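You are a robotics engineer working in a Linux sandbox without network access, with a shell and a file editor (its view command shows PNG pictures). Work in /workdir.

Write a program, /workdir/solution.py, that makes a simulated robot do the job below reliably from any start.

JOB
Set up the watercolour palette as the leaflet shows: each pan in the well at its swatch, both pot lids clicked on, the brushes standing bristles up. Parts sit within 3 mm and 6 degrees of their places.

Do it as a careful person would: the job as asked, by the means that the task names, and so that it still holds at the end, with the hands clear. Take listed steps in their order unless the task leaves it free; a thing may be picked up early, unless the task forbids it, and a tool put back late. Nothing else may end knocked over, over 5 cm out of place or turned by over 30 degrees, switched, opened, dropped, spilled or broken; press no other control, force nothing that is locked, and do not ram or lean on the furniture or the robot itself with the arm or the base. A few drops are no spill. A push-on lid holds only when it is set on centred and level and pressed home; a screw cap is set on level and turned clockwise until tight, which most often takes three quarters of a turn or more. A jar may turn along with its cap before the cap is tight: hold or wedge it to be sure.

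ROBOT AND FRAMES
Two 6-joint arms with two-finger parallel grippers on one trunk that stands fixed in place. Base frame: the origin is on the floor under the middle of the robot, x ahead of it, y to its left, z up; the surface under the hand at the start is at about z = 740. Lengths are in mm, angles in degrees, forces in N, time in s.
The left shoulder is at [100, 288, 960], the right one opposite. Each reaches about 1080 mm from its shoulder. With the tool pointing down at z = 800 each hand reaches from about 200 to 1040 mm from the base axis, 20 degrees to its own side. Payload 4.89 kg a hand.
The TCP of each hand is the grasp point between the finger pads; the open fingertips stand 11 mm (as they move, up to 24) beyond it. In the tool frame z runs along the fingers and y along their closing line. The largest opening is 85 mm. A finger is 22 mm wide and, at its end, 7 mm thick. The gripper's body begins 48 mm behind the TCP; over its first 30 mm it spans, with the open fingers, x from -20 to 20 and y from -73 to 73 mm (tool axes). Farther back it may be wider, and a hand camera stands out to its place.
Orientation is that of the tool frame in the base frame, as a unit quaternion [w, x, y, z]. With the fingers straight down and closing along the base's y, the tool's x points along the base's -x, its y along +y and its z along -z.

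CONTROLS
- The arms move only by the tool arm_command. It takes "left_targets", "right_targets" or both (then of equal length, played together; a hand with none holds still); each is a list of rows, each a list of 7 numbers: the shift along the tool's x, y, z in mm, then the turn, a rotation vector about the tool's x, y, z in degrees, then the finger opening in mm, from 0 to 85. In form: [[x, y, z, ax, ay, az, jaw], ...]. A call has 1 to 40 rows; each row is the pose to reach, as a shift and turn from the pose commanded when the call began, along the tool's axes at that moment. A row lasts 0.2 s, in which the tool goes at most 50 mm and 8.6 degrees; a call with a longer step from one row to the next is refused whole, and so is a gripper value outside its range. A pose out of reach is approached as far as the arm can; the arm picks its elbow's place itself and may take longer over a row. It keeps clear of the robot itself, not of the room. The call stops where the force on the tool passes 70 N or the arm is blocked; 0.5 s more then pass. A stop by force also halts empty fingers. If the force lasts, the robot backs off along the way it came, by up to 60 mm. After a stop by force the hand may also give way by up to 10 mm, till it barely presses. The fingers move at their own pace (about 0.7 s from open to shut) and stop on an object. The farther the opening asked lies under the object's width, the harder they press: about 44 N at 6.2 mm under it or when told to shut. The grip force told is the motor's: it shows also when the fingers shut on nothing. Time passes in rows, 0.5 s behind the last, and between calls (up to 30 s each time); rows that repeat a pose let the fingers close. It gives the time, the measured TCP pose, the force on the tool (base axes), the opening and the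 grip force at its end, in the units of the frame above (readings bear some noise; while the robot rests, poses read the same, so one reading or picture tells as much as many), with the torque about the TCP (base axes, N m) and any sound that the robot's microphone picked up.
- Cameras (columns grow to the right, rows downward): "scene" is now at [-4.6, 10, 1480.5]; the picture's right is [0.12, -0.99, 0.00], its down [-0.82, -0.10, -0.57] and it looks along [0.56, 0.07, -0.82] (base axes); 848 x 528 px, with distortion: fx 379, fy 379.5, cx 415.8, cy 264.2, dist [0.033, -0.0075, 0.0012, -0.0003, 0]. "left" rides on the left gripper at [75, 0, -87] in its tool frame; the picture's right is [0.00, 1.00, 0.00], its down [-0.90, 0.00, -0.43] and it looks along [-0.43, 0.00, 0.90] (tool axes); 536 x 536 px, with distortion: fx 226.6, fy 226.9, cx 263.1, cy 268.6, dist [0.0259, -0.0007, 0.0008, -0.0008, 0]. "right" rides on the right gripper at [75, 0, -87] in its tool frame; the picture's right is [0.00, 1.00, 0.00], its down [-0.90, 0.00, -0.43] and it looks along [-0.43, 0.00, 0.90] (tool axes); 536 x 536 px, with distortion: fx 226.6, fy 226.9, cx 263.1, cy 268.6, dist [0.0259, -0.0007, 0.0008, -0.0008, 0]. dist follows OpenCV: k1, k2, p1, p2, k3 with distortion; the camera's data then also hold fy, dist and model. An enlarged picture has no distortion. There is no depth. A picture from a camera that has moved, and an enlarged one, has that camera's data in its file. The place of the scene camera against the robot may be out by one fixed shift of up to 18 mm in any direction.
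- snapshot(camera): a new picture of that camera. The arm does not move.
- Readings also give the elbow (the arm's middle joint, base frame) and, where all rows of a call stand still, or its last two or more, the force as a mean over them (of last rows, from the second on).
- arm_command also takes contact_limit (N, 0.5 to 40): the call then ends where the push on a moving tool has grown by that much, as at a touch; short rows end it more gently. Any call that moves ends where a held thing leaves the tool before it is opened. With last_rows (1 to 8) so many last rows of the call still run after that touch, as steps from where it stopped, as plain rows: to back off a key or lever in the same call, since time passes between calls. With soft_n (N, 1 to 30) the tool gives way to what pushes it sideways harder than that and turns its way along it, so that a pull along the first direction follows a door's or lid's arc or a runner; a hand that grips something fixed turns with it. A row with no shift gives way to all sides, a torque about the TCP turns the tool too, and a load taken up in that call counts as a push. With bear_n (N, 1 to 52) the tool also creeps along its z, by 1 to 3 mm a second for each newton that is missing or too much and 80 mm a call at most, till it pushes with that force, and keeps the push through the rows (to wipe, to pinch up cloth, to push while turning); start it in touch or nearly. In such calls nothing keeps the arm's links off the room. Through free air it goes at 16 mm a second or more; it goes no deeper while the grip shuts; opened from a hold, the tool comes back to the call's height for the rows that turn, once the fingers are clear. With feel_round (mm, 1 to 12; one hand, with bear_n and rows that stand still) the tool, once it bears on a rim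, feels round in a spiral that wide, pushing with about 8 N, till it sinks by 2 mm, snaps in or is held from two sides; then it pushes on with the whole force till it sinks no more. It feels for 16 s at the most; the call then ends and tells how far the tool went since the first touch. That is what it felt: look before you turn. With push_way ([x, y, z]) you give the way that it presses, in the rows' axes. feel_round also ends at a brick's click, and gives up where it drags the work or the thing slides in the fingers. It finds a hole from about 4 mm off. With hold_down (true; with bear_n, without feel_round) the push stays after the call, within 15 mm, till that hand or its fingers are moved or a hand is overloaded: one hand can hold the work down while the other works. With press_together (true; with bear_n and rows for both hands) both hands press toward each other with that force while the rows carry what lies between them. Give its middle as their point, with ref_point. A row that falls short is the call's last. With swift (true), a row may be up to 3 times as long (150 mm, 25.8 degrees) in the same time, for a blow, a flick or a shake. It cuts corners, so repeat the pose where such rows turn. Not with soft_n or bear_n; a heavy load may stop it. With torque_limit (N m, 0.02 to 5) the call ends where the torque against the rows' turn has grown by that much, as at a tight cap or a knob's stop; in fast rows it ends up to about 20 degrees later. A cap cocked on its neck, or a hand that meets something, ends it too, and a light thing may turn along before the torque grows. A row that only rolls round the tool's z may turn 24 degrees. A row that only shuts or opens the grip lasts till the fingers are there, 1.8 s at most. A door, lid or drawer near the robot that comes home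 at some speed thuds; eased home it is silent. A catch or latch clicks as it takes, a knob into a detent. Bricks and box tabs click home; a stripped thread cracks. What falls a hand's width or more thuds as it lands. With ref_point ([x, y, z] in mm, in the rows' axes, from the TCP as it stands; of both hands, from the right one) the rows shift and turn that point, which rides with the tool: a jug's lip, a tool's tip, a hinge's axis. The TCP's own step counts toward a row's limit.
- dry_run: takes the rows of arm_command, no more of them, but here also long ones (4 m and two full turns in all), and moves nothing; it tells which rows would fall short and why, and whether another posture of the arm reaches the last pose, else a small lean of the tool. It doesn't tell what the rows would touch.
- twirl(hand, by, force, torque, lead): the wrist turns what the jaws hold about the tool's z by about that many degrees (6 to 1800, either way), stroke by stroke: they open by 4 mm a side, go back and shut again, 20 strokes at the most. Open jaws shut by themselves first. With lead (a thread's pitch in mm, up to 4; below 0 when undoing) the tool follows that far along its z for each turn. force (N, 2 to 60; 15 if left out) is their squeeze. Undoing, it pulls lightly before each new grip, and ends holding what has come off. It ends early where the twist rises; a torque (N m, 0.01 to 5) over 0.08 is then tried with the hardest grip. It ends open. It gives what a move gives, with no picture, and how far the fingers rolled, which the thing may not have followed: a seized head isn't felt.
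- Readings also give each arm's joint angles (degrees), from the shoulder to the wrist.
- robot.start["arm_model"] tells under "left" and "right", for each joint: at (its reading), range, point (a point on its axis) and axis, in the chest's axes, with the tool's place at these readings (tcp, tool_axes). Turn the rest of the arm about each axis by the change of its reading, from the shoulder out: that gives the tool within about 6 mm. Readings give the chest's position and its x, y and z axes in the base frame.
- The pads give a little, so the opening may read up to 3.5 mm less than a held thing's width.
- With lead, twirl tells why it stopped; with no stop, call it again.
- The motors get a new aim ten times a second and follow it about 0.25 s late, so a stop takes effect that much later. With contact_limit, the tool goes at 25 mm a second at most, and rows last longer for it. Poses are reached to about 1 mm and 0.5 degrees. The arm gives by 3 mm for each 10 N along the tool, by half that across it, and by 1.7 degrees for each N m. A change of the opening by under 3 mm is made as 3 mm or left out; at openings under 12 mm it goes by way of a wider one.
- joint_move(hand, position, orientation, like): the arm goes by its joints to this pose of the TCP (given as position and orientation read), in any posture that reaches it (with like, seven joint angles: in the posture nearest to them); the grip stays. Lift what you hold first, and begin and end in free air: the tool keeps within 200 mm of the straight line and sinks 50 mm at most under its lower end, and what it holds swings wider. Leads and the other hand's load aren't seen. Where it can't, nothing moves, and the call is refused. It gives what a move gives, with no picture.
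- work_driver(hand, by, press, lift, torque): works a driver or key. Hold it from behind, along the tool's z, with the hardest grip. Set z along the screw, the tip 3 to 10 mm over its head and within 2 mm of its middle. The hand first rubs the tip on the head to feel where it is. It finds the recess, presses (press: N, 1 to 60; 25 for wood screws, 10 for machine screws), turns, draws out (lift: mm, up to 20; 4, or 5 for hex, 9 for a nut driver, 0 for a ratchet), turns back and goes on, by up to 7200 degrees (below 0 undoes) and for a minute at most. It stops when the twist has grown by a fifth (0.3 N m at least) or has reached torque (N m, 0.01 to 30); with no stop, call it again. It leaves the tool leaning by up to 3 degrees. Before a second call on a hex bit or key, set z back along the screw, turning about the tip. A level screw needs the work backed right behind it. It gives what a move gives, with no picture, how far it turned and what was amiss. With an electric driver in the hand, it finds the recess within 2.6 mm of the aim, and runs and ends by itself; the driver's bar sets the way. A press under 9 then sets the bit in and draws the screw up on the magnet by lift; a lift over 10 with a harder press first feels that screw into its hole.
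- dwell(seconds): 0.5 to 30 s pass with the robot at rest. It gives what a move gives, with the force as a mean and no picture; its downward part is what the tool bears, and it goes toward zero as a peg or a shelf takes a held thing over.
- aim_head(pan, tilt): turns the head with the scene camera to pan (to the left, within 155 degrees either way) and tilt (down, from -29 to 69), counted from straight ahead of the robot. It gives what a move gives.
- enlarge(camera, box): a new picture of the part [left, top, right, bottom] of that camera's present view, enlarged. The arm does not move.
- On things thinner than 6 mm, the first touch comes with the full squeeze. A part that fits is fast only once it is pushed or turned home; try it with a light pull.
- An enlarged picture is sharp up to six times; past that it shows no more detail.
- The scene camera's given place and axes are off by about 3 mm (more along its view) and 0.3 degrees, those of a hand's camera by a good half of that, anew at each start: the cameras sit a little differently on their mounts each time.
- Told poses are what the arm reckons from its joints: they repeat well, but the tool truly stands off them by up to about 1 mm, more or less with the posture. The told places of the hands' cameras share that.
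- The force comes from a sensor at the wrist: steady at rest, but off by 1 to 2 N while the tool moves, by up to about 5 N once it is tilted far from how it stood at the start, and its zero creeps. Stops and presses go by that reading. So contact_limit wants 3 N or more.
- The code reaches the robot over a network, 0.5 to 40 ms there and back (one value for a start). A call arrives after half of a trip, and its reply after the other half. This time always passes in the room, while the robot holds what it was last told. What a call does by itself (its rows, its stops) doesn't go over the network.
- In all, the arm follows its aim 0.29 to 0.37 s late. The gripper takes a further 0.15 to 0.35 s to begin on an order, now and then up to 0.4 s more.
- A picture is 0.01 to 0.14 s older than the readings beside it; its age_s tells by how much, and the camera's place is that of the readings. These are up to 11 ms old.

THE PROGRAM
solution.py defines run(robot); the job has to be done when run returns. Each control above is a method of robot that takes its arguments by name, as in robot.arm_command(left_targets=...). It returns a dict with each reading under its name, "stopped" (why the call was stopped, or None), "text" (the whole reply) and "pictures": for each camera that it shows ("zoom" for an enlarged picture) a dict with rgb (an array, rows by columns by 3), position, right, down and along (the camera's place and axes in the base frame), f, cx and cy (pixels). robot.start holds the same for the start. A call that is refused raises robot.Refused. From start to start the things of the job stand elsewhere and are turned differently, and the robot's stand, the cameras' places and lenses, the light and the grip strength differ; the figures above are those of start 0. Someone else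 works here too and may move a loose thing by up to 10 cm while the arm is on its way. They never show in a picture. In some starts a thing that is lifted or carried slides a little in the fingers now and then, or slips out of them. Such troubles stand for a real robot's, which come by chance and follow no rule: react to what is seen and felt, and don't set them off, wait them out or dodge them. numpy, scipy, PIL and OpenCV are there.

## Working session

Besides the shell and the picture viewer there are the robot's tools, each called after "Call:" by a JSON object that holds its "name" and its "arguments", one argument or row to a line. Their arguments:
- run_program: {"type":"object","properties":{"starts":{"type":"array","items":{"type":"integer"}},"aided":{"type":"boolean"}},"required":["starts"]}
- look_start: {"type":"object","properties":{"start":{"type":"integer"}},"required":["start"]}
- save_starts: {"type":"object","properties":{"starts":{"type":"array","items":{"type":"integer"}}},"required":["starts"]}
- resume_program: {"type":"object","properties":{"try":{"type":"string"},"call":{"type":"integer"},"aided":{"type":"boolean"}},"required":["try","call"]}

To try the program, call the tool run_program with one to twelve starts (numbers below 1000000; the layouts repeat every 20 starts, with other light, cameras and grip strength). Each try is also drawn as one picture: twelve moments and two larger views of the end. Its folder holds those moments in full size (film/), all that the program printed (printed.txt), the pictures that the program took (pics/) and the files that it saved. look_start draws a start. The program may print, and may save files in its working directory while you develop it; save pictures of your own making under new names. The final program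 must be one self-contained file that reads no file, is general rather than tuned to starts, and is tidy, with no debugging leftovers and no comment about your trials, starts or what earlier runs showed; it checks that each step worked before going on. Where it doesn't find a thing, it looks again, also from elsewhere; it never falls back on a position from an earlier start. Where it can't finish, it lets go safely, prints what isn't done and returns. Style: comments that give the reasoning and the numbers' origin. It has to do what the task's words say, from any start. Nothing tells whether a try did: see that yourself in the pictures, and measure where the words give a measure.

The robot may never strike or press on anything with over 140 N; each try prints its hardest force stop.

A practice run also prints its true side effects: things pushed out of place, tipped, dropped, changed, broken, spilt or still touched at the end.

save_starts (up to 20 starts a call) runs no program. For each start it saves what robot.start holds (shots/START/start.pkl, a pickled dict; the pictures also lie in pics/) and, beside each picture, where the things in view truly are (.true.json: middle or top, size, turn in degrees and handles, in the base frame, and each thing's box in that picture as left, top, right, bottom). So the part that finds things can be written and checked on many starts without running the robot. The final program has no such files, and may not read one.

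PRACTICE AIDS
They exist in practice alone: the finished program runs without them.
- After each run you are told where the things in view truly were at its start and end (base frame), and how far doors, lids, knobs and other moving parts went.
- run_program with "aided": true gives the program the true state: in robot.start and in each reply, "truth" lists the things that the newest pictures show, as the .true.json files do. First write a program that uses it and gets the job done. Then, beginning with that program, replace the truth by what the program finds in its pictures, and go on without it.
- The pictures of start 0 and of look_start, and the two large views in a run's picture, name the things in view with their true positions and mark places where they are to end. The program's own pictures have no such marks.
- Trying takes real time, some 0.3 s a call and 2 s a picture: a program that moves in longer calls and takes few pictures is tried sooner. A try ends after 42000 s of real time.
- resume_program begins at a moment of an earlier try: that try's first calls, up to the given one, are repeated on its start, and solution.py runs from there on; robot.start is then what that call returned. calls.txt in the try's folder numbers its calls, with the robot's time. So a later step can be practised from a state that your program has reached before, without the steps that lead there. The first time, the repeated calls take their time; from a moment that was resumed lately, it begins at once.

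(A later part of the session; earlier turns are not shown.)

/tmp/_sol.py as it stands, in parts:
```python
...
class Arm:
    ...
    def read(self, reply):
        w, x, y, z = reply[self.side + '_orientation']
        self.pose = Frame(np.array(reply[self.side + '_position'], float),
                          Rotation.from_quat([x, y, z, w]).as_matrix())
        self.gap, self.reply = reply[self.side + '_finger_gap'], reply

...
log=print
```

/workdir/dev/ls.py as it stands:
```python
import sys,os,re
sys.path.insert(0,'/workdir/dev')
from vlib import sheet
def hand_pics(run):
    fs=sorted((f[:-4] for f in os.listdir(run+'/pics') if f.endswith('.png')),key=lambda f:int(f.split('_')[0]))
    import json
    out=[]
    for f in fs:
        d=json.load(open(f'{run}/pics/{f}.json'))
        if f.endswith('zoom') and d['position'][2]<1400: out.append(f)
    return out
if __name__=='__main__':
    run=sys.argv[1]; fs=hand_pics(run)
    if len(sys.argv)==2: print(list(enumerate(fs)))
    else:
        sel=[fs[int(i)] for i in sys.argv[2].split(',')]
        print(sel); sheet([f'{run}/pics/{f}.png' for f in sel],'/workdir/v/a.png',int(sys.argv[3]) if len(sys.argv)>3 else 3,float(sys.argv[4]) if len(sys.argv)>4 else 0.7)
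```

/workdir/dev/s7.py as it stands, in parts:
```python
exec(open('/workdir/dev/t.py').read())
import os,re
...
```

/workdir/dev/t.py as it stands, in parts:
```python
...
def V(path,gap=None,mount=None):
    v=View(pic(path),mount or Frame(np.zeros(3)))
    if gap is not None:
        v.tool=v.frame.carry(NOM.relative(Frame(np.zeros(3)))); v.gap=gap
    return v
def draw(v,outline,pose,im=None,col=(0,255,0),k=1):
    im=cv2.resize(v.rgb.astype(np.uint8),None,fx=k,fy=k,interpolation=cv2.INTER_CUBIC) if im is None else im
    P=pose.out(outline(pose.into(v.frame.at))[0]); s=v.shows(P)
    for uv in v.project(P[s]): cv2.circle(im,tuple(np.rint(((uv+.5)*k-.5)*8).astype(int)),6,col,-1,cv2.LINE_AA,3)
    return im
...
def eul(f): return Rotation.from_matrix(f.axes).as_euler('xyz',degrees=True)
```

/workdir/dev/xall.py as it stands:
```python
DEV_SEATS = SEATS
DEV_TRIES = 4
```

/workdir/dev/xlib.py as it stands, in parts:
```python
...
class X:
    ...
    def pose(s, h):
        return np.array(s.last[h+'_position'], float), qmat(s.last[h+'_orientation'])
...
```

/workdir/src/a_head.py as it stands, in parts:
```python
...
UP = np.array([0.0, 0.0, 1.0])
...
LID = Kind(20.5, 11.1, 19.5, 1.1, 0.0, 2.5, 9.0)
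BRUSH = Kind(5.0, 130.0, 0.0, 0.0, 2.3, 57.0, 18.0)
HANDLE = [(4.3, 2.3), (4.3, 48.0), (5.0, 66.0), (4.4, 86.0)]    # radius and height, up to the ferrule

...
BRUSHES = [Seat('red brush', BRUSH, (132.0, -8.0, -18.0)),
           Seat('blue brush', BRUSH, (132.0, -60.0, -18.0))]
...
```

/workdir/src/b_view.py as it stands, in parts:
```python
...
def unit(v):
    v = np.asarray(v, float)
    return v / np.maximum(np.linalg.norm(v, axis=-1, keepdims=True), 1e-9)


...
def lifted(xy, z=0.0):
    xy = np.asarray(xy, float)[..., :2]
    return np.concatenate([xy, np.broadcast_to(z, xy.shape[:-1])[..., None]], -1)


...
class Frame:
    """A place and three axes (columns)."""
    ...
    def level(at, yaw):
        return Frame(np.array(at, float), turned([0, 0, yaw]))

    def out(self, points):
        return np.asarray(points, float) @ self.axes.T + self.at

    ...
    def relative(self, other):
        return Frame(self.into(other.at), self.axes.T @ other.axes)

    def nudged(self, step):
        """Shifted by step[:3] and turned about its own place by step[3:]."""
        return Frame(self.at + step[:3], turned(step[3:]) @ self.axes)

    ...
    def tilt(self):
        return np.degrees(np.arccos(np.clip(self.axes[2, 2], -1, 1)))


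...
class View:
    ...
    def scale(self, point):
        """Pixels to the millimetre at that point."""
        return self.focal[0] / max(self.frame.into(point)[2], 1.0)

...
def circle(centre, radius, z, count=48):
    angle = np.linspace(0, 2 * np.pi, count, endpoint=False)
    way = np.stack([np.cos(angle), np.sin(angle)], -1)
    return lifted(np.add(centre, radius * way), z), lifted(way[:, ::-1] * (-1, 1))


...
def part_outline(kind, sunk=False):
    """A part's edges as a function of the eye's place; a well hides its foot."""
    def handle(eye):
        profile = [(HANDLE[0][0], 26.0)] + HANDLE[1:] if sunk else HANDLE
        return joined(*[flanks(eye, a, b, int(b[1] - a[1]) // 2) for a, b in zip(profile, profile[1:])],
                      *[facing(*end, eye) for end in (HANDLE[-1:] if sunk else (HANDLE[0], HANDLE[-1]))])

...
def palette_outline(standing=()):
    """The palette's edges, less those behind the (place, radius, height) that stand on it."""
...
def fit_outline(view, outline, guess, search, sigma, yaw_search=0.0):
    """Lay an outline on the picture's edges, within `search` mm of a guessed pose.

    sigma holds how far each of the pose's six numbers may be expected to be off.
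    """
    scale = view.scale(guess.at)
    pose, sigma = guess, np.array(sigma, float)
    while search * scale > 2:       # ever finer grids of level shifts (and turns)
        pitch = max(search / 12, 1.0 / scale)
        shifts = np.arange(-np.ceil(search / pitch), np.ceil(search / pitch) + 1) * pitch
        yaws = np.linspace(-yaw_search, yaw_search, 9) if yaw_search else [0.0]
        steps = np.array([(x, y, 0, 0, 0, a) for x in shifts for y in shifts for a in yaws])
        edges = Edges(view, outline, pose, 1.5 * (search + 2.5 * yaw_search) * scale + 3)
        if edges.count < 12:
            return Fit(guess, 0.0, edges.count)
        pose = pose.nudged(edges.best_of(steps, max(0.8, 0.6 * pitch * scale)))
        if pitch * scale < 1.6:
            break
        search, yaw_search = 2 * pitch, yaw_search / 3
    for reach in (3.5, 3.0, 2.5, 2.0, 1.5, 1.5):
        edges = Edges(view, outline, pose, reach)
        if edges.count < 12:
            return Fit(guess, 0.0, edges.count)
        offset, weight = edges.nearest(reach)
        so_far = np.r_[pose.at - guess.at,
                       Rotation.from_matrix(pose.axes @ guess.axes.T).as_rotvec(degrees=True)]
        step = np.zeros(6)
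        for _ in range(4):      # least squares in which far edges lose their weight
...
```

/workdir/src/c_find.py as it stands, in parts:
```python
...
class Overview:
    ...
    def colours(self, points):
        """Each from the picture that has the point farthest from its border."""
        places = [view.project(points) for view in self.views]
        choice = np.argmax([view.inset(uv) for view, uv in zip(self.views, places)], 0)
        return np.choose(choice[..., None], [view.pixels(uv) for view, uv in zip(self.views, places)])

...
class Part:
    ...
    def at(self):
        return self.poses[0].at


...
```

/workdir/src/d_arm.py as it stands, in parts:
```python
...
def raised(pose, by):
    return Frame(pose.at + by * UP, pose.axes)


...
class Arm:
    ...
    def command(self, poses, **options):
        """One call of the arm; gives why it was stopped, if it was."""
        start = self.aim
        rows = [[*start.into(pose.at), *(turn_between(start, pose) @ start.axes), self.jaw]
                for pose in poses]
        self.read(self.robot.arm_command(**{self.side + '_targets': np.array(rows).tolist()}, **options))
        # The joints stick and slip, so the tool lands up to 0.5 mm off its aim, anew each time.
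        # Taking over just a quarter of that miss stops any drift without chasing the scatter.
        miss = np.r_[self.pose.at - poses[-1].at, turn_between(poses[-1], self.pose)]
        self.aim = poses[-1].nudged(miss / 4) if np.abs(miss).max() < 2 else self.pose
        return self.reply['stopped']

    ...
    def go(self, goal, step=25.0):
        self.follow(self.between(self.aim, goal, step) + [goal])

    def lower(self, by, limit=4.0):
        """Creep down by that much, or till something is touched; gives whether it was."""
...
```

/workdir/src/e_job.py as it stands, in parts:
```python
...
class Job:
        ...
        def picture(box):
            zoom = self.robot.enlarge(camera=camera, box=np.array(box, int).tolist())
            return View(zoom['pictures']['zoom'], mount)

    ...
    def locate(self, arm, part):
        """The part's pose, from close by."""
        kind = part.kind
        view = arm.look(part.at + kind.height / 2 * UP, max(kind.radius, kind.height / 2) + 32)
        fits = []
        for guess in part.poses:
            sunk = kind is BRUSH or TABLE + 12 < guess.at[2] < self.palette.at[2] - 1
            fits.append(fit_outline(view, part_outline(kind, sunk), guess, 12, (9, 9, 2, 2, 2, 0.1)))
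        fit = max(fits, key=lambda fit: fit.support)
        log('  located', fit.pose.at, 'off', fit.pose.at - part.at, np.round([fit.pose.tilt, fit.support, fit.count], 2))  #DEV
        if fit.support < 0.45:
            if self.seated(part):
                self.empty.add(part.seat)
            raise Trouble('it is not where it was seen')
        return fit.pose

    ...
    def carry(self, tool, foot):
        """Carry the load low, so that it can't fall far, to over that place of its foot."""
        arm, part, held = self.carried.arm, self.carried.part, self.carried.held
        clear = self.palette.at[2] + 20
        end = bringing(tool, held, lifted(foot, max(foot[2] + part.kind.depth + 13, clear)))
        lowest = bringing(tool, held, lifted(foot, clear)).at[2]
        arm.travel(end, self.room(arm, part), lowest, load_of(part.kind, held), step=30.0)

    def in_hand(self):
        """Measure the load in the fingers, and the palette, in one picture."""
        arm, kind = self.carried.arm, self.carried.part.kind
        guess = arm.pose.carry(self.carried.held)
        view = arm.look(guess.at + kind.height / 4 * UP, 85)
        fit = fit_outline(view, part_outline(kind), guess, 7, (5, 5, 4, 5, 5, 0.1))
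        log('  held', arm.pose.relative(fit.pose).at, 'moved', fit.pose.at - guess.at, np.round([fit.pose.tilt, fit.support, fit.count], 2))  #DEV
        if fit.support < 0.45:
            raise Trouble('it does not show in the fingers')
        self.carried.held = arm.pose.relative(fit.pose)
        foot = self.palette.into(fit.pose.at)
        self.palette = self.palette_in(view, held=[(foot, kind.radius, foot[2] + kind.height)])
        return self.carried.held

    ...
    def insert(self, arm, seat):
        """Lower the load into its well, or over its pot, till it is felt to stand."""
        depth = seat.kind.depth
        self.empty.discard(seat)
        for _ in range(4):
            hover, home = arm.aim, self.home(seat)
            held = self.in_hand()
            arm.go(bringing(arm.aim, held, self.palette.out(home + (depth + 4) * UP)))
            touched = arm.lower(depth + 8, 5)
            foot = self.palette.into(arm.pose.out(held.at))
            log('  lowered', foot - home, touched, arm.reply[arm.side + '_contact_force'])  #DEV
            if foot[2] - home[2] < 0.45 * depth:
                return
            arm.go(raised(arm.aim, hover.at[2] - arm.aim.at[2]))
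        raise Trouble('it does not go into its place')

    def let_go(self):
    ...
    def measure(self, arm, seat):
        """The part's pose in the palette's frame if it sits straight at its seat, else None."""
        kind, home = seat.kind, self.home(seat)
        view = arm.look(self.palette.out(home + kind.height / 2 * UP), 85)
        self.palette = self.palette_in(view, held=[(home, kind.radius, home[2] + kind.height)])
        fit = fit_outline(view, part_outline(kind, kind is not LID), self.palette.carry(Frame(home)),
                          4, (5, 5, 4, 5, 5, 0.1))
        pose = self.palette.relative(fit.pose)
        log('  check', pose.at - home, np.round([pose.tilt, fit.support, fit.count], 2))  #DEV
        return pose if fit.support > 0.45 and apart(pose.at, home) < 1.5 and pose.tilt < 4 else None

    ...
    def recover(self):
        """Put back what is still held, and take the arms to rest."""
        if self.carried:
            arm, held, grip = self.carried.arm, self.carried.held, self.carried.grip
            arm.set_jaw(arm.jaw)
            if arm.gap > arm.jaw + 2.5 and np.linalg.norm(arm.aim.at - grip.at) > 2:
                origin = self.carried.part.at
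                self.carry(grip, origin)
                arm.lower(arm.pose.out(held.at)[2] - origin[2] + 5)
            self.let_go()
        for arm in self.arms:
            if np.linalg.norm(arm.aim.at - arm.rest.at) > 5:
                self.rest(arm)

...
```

View /workdir/v/a.png

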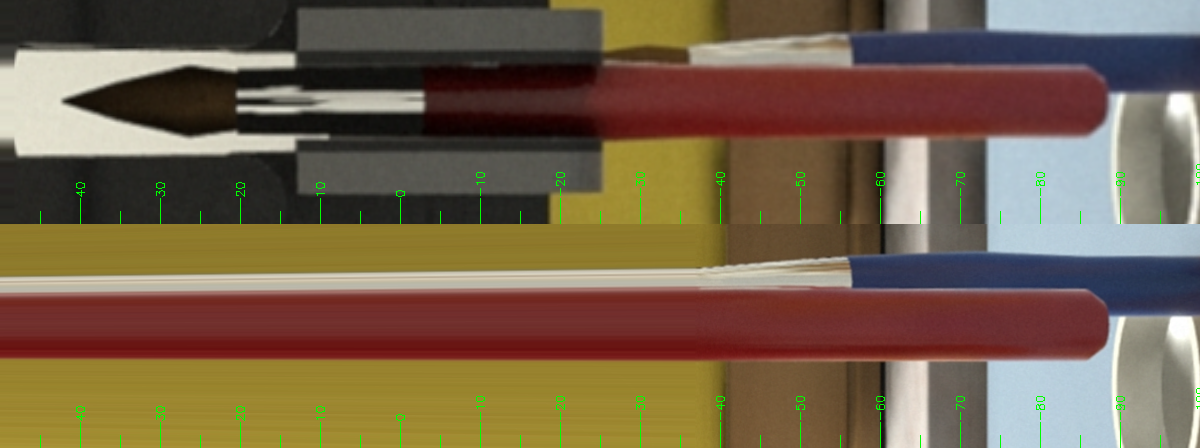

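```bash
cd /workdir && python dev/ls.py runs/013_start2 6,7,8,11,12,14,15,16,18 3 0.7; python -c "
from PIL import Image; print(Image.open('v/a.png').size)"
```

```text
['035_zoom', '042_zoom', '048_zoom', '075_zoom', '082_zoom', '093_zoom', '099_zoom', '104_zoom', '113_zoom']
(1125, 1125)
```

View /workdir/v/a.png

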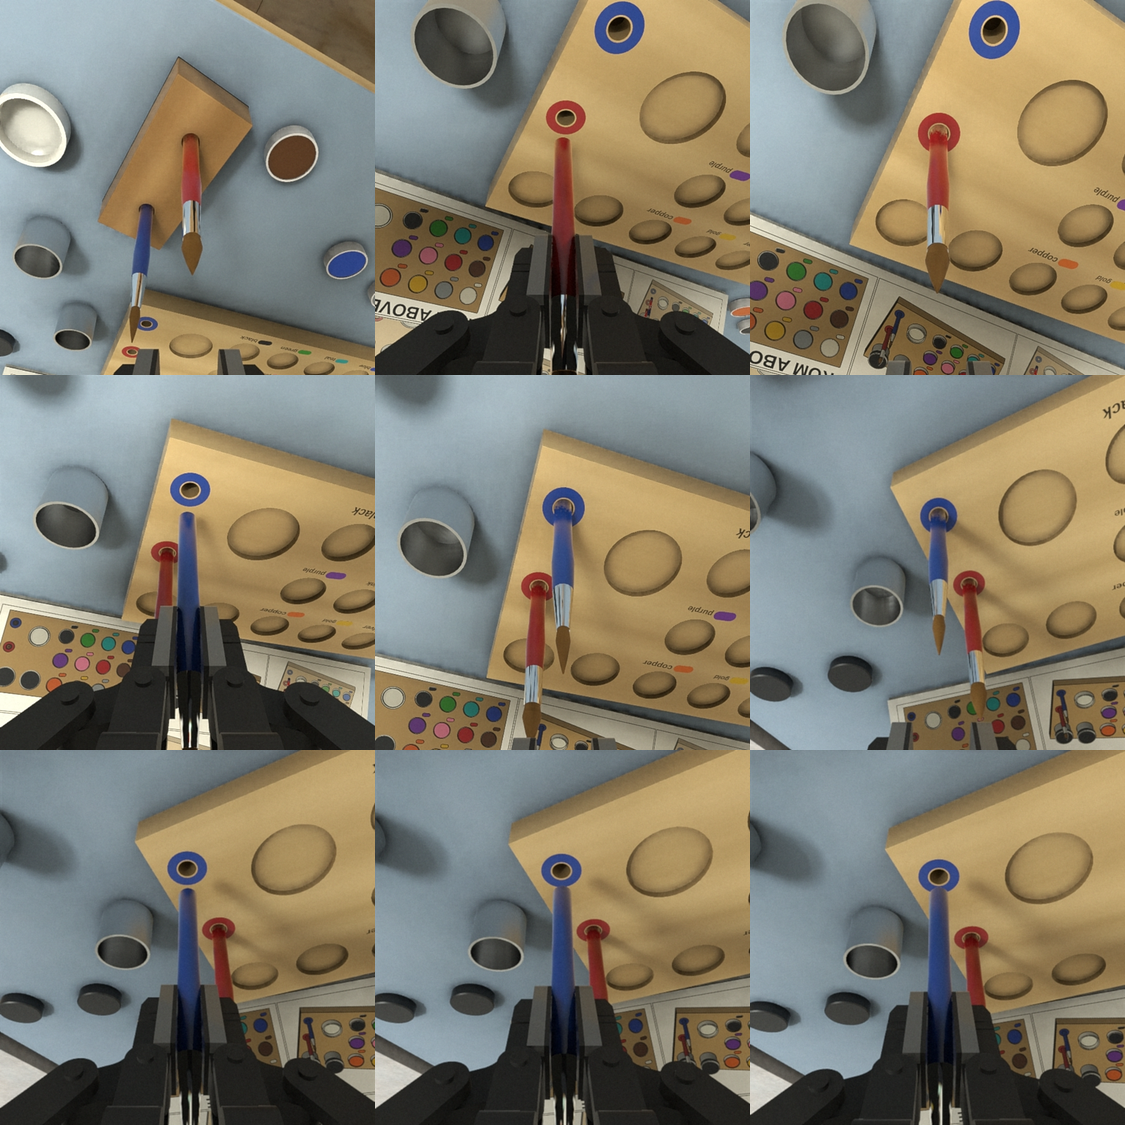

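```bash
cd /workdir && cat > dev/s8.py <<'EOF'
exec(open('/workdir/dev/t.py').read())
def M(x): return Frame(np.zeros(3)).nudged(np.array(x))
mr=M([-0.32,-0.88,0.49,-0.07,-0.09,-0.04]); ml=M([-1.22,-0.24,-3.45,-0.09,0.11,0.09])
run='runs/013_start2/pics/'
def strip(v,foot,zs=(-8,135),k=8,w=9):
    e=unit(lifted(v.frame.at-foot)); a=np.cross(UP,e)
    z=np.arange(zs[0],zs[1],1/k); u=np.arange(-w,w,1/k)
    P=foot+z[None,:,None]*UP+u[:,None,None]*a
    im=np.ascontiguousarray(v.colours(P).astype(np.uint8))
    def outl(eye): return part_outline(BRUSH)(eye)
    pts=outl(v.frame.at-foot)[0]+foot
    # project outline onto the plane through axis facing the eye
    d=pts-v.frame.at; t=((foot-v.frame.at)@e)/(d@e); Q=v.frame.at+d*t[:,None]-foot
    for q in Q: cv2.circle(im,(int((q[2]-zs[0])*k),int((q@a+w)*k)),1,(0,255,0),-1)
    for zz in range(0,130,10): cv2.putText(im,str(zz),(int((zz-zs[0])*k),12),0,0.35,(255,255,0))
    return im
ims=[]
B=Frame.level([459.6,-53.1,767],-7)
for n,x in (('035',-28),('069',28)):
    v=V(run+n+'_zoom',20,mr); b=fit_outline(v,block_outline,B,8,(9,9,0.1,0.1,0.1,3),6); 
    foot=b.pose.out((x,0,-20)); print(b.pose.at,b.pose.yaw,b.support,foot)
    ims.append(strip(v,foot))
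    for sg in ((9,9,2,2,2,.1),(9,9,.1,.1,.1,.1),(.5,.5,.1,3,3,.1)):
        f=fit_outline(v,part_outline(BRUSH,True),Frame(foot),3,sg); print('   ',f.pose.at-foot,eul(f.pose),f.support)
P=Frame.level([664.46,122.55,762.2],-87.39)
for n,m,s in (('048',mr,0),('082',mr,1),('093',ml,1),('059',ml,0)):
    v=V(run+n+'_zoom',20,m); p=fit_outline(v,palette_outline(),P,6,(9,9,3,.5,.5,2),.6).pose
    foot=p.out(BRUSHES[s].place); ims.append(strip(v,foot)); print(n,foot)
    for sg in ((9,9,2,2,2,.1),(9,9,.1,.1,.1,.1),(.5,.5,.1,3,3,.1)):
        f=fit_outline(v,part_outline(BRUSH,True),Frame(foot),3,sg); print('   ',f.pose.at-foot,eul(f.pose),f.support)
v=V(run+'042_zoom',10,mr); f=v.tool.out([31.82,0.14,80.8])-np.array([1.15,0.8,-2.98]); ims.append(strip(v,f))
v=V(run+'075_zoom',10,mr); f=v.tool.out([31.15,-0.26,79.14])-np.array([1.69,0.31,-2.7]); ims.append(strip(v,f))
Image.fromarray(np.vstack(ims)).save('v/a.png')
EOF
python dev/s8.py
```

```text
[458.18 -52.18 766.99] -7.99457159023009 0.7784298658370972 [430.46 -48.28 746.98]
    [ 0.2   0.68 -0.53] [ 0.37 -0.63 -0.  ] 0.9382715821266174
    [-1.04  0.01 -0.  ] [ 0. -0. -0.] 0.8888888955116272
    [-0.14  0.36 -0.  ] [ 0.21 -0.61 -0.  ] 0.8888888955116272
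[457.7  -51.96 766.97] -7.91562099777734 0.8518518805503845 [485.44 -55.81 746.97]
    [-0.57  0.19 -0.17] [0.23 0.13 0.  ] 0.8518518805503845
    [-0.57 -0.05  0.  ] [ 0.02  0.01 -0.  ] 0.8441988229751587
    [-0.13  0.26  0.  ] [ 0.27 -0.24 -0.  ] 0.8765432238578796
048 [662.47  -9.67 744.2 ]
    [ 1.77  0.21 -1.55] [ 0.59 -1.26 -0.01] 0.901105523109436
    [-1.14 -1.35 -0.  ] [-0. -0. -0.] 0.7068513035774231
    [-0.18  0.19 -0.  ] [ 1.03 -0.62 -0.01] 0.9135802388191223
082 [610.72 -11.98 744.21]
    [-1.45 -0.41  0.74] [0.15 0.75 0.  ] 0.8344006538391113
    [ 0.21 -0.33 -0.  ] [0.02 0.01 0.  ] 0.7037037014961243
    [-0.08  0.03  0.  ] [0.32 0.2  0.  ] 0.8170731663703918
093 [611.41 -12.43 744.33]
    [ 1.96 -1.06 -0.83] [-0.4  -0.74  0.  ] 0.7037037014961243
    [ 0.25 -0.29 -0.  ] [ 0. -0.  0.] 0.7283950448036194
    [ 0.08  0.05 -0.  ] [0.25 0.1  0.  ] 0.7090467214584351
059 [663.92 -10.08 743.79]
    [ 1.05 -0.67 -0.49] [-0.6  -0.19  0.  ] 0.7407407164573669
    [ 0.38  0.28 -0.  ] [-0.01  0.01 -0.  ] 0.7777777910232544
    [-0.02 -0.12 -0.  ] [-0.35  0.31 -0.  ] 0.7530864477157593
```

View /workdir/v/a.png

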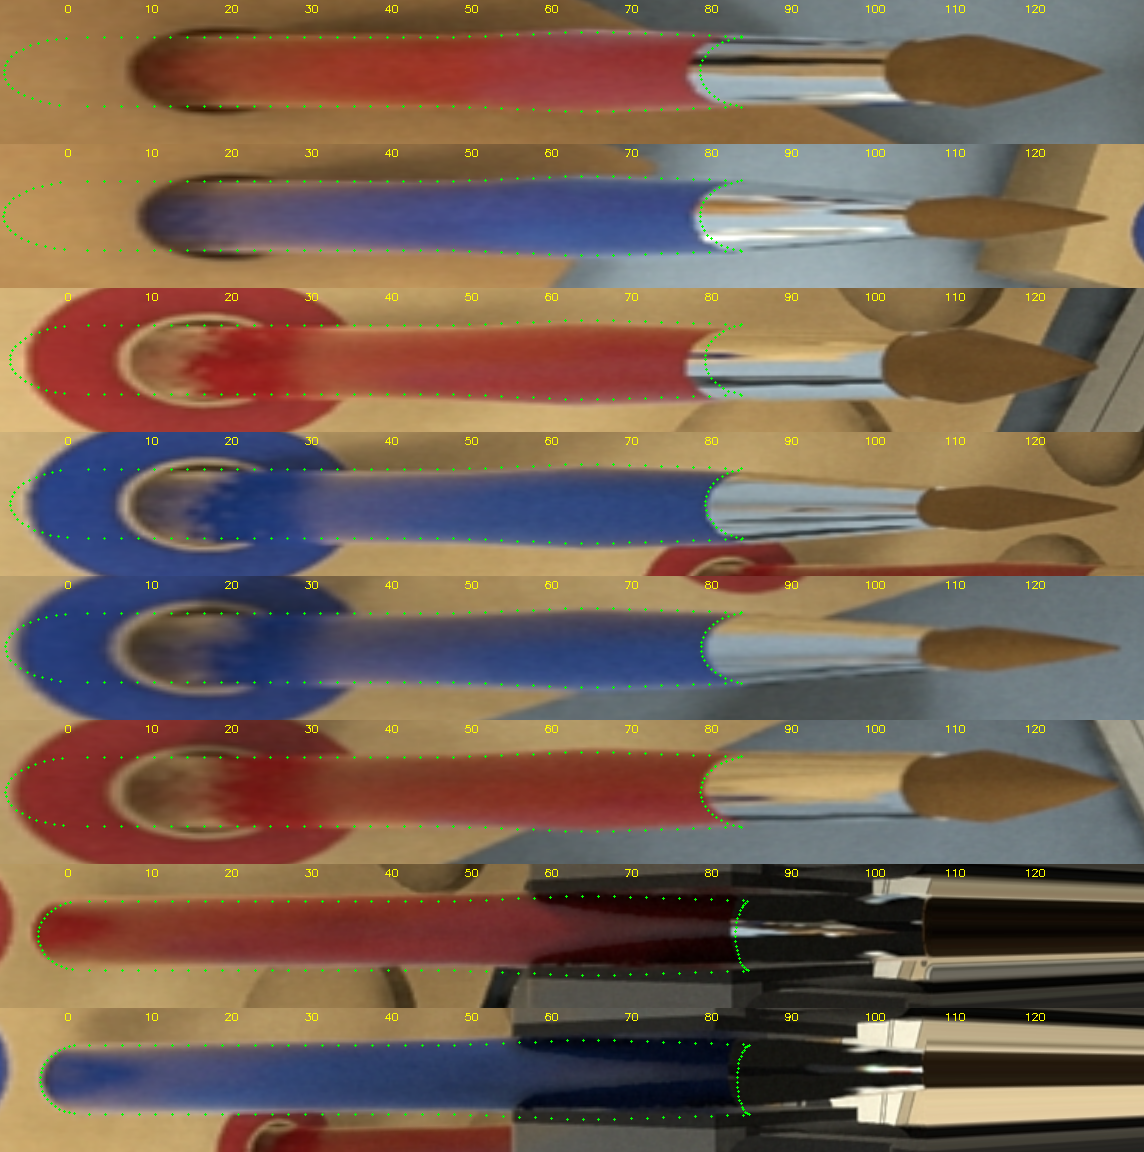

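```bash
cd /workdir && cat > dev/s9.py <<'EOF'
exec(open('/workdir/dev/t.py').read())
def M(x): return Frame(np.zeros(3)).nudged(np.array(x))
mr=M([-0.32,-0.88,0.49,-0.07,-0.09,-0.04])
run='runs/013_start2/pics/'
for n,h,mv in (('042',[31.82,0.14,80.8],[1.15,0.8,-2.98]),('075',[31.15,-0.26,79.14],[1.69,0.31,-2.7])):
    v=V(run+n+'_zoom',10,mr); foot=v.tool.out(h)-np.array(mv)
    e=unit(lifted(v.frame.at-foot)); a=np.cross(UP,e); u=np.arange(-8,8,0.05); out=[]
    for z in range(2,56,4):
        c=np.mean([v.colours(foot+(z+dz)*UP+u[:,None]*a) for dz in (-1,0,1)],0); g=np.linalg.norm(c[8:]-c[:-8],axis=1); uu=u[4:-4]
        l=uu[(uu<-2.5)&(uu>-6)][g[(uu<-2.5)&(uu>-6)].argmax()]; r=uu[(uu>2.5)&(uu<6)][g[(uu>2.5)&(uu<6)].argmax()]; out.append((z,round((r-l)/2,2)))
    print([(z,float(r)) for z,r in out])
v=V('runs/013_start0/pics/014_zoom',85)
print(open('runs/013_start0/log.txt').read()[:300])
g=Frame.level([591,128,762],-84.6)
L=open('runs/013_start0/log.txt').readline().replace('[',' ').replace(']',' ').split(); g=Frame.level([float(L[2]),float(L[3]),762],float(L[5]))
f=fit_outline(v,palette_outline(),g,25,(9,9,3,.5,.5,2),2.5); print(f.pose.at,eul(f.pose),f.support,v.scale(g.at))
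im=draw(v,palette_outline(),f.pose,k=2)
f=fit_outline(v,palette_outline(),f.pose,6,(9,9,3,.5,.5,2),.6); print(f.pose.at,eul(f.pose),f.support)
Image.fromarray(im).save('v/a.png')
EOF
python dev/s9.py
```

```text
[(2, 3.72), (6, 3.9), (10, 3.95), (14, 3.92), (18, 4.0), (22, 3.95), (26, 4.07), (30, 4.1), (34, 4.02), (38, 4.12), (42, 4.4), (46, 4.42), (50, 4.22), (54, 4.55)]
[(2, 3.7), (6, 3.7), (10, 4.3), (14, 3.95), (18, 4.02), (22, 4.4), (26, 4.37), (30, 4.4), (34, 4.15), (38, 4.1), (42, 5.42), (46, 5.47), (50, 4.27), (54, 4.35)]
survey palette [605.44 129.16 760.84] -84.93 1.0 leaflet [727.02 215.52 740.  ] 0.89 block [ 439.12 -126.52  767.  ] 0.7
filled ................... [0.44 0.54 0.79 0.64 0.33 0.99 0.52 1.08 1.43 1.64 0.94 0.59 0.44 0.54 0.52 0.4  0.41] cost [0.18 0.16 0.13 0.13 0.14 0.18 0.09 0.12 0.13 0.15 0.16 0.14
[591.08 128.46 761.25] [ -0.04  -0.   -84.58] 0.402637243270874 1.357503030265995
[591.61 125.46 760.93] [ -0.11  -0.15 -84.69] 0.9851989150047302
```

View /workdir/v/a.png

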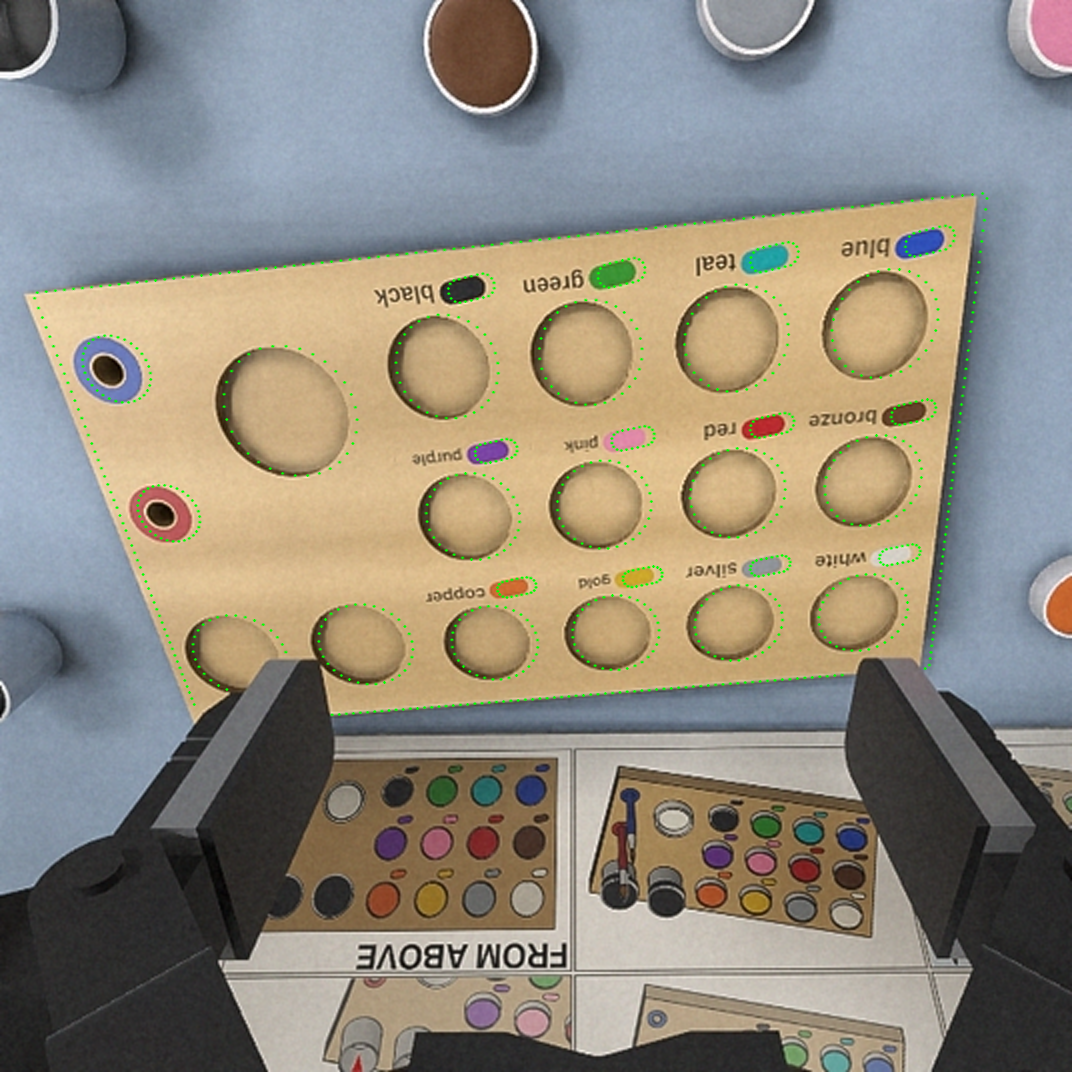

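```bash
cd /workdir && python - <<'EOF'
p='src/a_head.py'; s=open(p).read()
s=s.replace("HANDLE = [(4.3, 2.3), (4.3, 48.0), (5.0, 66.0), (4.4, 86.0)] ","HANDLE = [(3.8, 2.3), (4.3, 48.0), (5.0, 66.0), (4.4, 86.0)] ")
open(p,'w').write(s)
p='src/b_view.py'; s=open(p).read()
s=s.replace("profile = [(HANDLE[0][0], 26.0)] + HANDLE[1:] if sunk else HANDLE","profile = [(4.05, 26.0)] + HANDLE[1:] if sunk else HANDLE")
s=s.replace('''        if pitch * scale < 1.6:
            break
        search, yaw_search = 2 * pitch, yaw_search / 3
''','''        search, yaw_search = search / 2.5, yaw_search / 2.5
''')
s=s.replace('''    while search * scale > 2:       # ever finer grids of level shifts (and turns)
''','''    # Ever finer grids of level shifts and turns: a long step is only roughly right for circles.
    while search * scale > 3:
''')
s+='''

def fit_part(view, kind, guess, search, doubt, sunk=False):
    """doubt: how far the guess may be off sideways, in height and in tilt."""
    return fit_outline(view, part_outline(kind, sunk), guess, search, np.r_[np.repeat(doubt, (2, 1, 2)), 0.1])
'''
open(p,'w').write(s)

p='src/d_arm.py'; s=open(p).read()
s=s.replace('''        # The joints stick''','''        if self.reply.get('heard') or (self.reply['stopped'] and 'contact_limit' not in options): log('  REPLY', self.reply['clock'], self.reply.get('heard'), self.reply['stopped'], self.pose.at, self.gap)  #DEV
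        # The joints stick''')
open(p,'w').write(s)

p='src/e_job.py'; s=open(p).read()
s=s.replace('''            fits.append(fit_outline(view, part_outline(kind, sunk), guess, 12, (9, 9, 2, 2, 2, 0.1)))
''','''            fits.append(fit_part(view, kind, guess, 12, (9, 0.1, 0.3) if kind is BRUSH else (9, 2, 2), sunk))
''')
s=s.replace('''    def in_hand(self):
        """Measure the load in the fingers, and the palette, in one picture."""
''','''    def in_hand(self, doubt):
        """Measure the load in the fingers, and the palette, in one picture."""
''')
s=s.replace("fit = fit_outline(view, part_outline(kind), guess, 7, (5, 5, 4, 5, 5, 0.1))","fit = fit_part(view, kind, guess, 7, doubt)")
s=s.replace('''        self.empty.discard(seat)
        for _ in range(4):
            hover, home = arm.aim, self.home(seat)
            held = self.in_hand()
''','''        self.empty.discard(seat)
        # The thin brush tells little about its distance, so at first the pick is trusted for that.
        doubt = (0.4, 4, 0.4) if seat.kind is BRUSH else (5, 4, 5)
        for _ in range(4):
            hover, home = arm.aim, self.home(seat)
            held = self.in_hand(doubt)
''')
s=s.replace('''                return
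            arm.go(raised(arm.aim, hover.at[2] - arm.aim.at[2]))
''','''                return
            if seat.kind is BRUSH:      # its foot has met the rim, which tells how far down it hangs
                self.carried.held = arm.pose.relative(raised(arm.pose.carry(held), -foot[2]))
                doubt = (5, 0.3, 1)
            arm.go(raised(arm.aim, hover.at[2] - arm.aim.at[2]))
''')
s=s.replace('''        fit = fit_outline(view, part_outline(kind, kind is not LID), self.palette.carry(Frame(home)),
                          4, (5, 5, 4, 5, 5, 0.1))
''','''        fit = fit_part(view, kind, self.palette.carry(Frame(home)), 4,
                       (0.4, 0.1, 3) if kind is BRUSH else (5, 4, 5), kind is not LID)
''')
s=s.replace('''                origin = self.carried.part.at
                self.carry(grip, origin)
                arm.lower(arm.pose.out(held.at)[2] - origin[2] + 5)
''','''                self.carry(grip, grip.out(held.at))
                arm.lower(arm.aim.at[2] - grip.at[2] + 3)
''')
open(p,'w').write(s)
EOF
cat > dev/s9.py <<'EOF'
exec(open('/workdir/dev/t.py').read())
v=V('runs/013_start0/pics/014_zoom',85)
for d in range(0,360,45):
  for r in (10,20):
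    g=Frame.level([591.6+r*np.cos(np.radians(d)),125.5+r*np.sin(np.radians(d)),762],-84.93); t0=time.time()
    f=fit_outline(v,palette_outline(),g,25,(9,9,3,.5,.5,2),2.5); print(f.pose.at,round(f.support,2),round(time.time()-t0,2),end='; ')
EOF
python dev/s9.py; dev/build.sh dev/xall.py
```

```text
[591.61 125.46 760.93] 0.99 0.47; [591.61 125.46 760.93] 0.99 0.43; [591.61 125.46 760.93] 0.99 0.39; [591.61 125.46 760.93] 0.99 0.37; [591.61 125.46 760.93] 0.99 0.39; [591.61 125.46 760.93] 0.99 0.39; [591.61 125.46 760.93] 0.99 0.34; [591.61 125.46 760.93] 0.99 0.37; [591.61 125.46 760.93] 0.99 0.27; [591.61 125.46 760.93] 0.99 0.29; [591.61 125.46 760.93] 0.99 0.42; [591.61 125.46 760.93] 0.99 0.4; [591.61 125.46 760.93] 0.99 0.41; [591.61 125.46 760.93] 0.99 0.41; [591.61 125.46 760.93] 0.99 0.4; [591.61 125.46 760.93] 0.99 0.38; 
```

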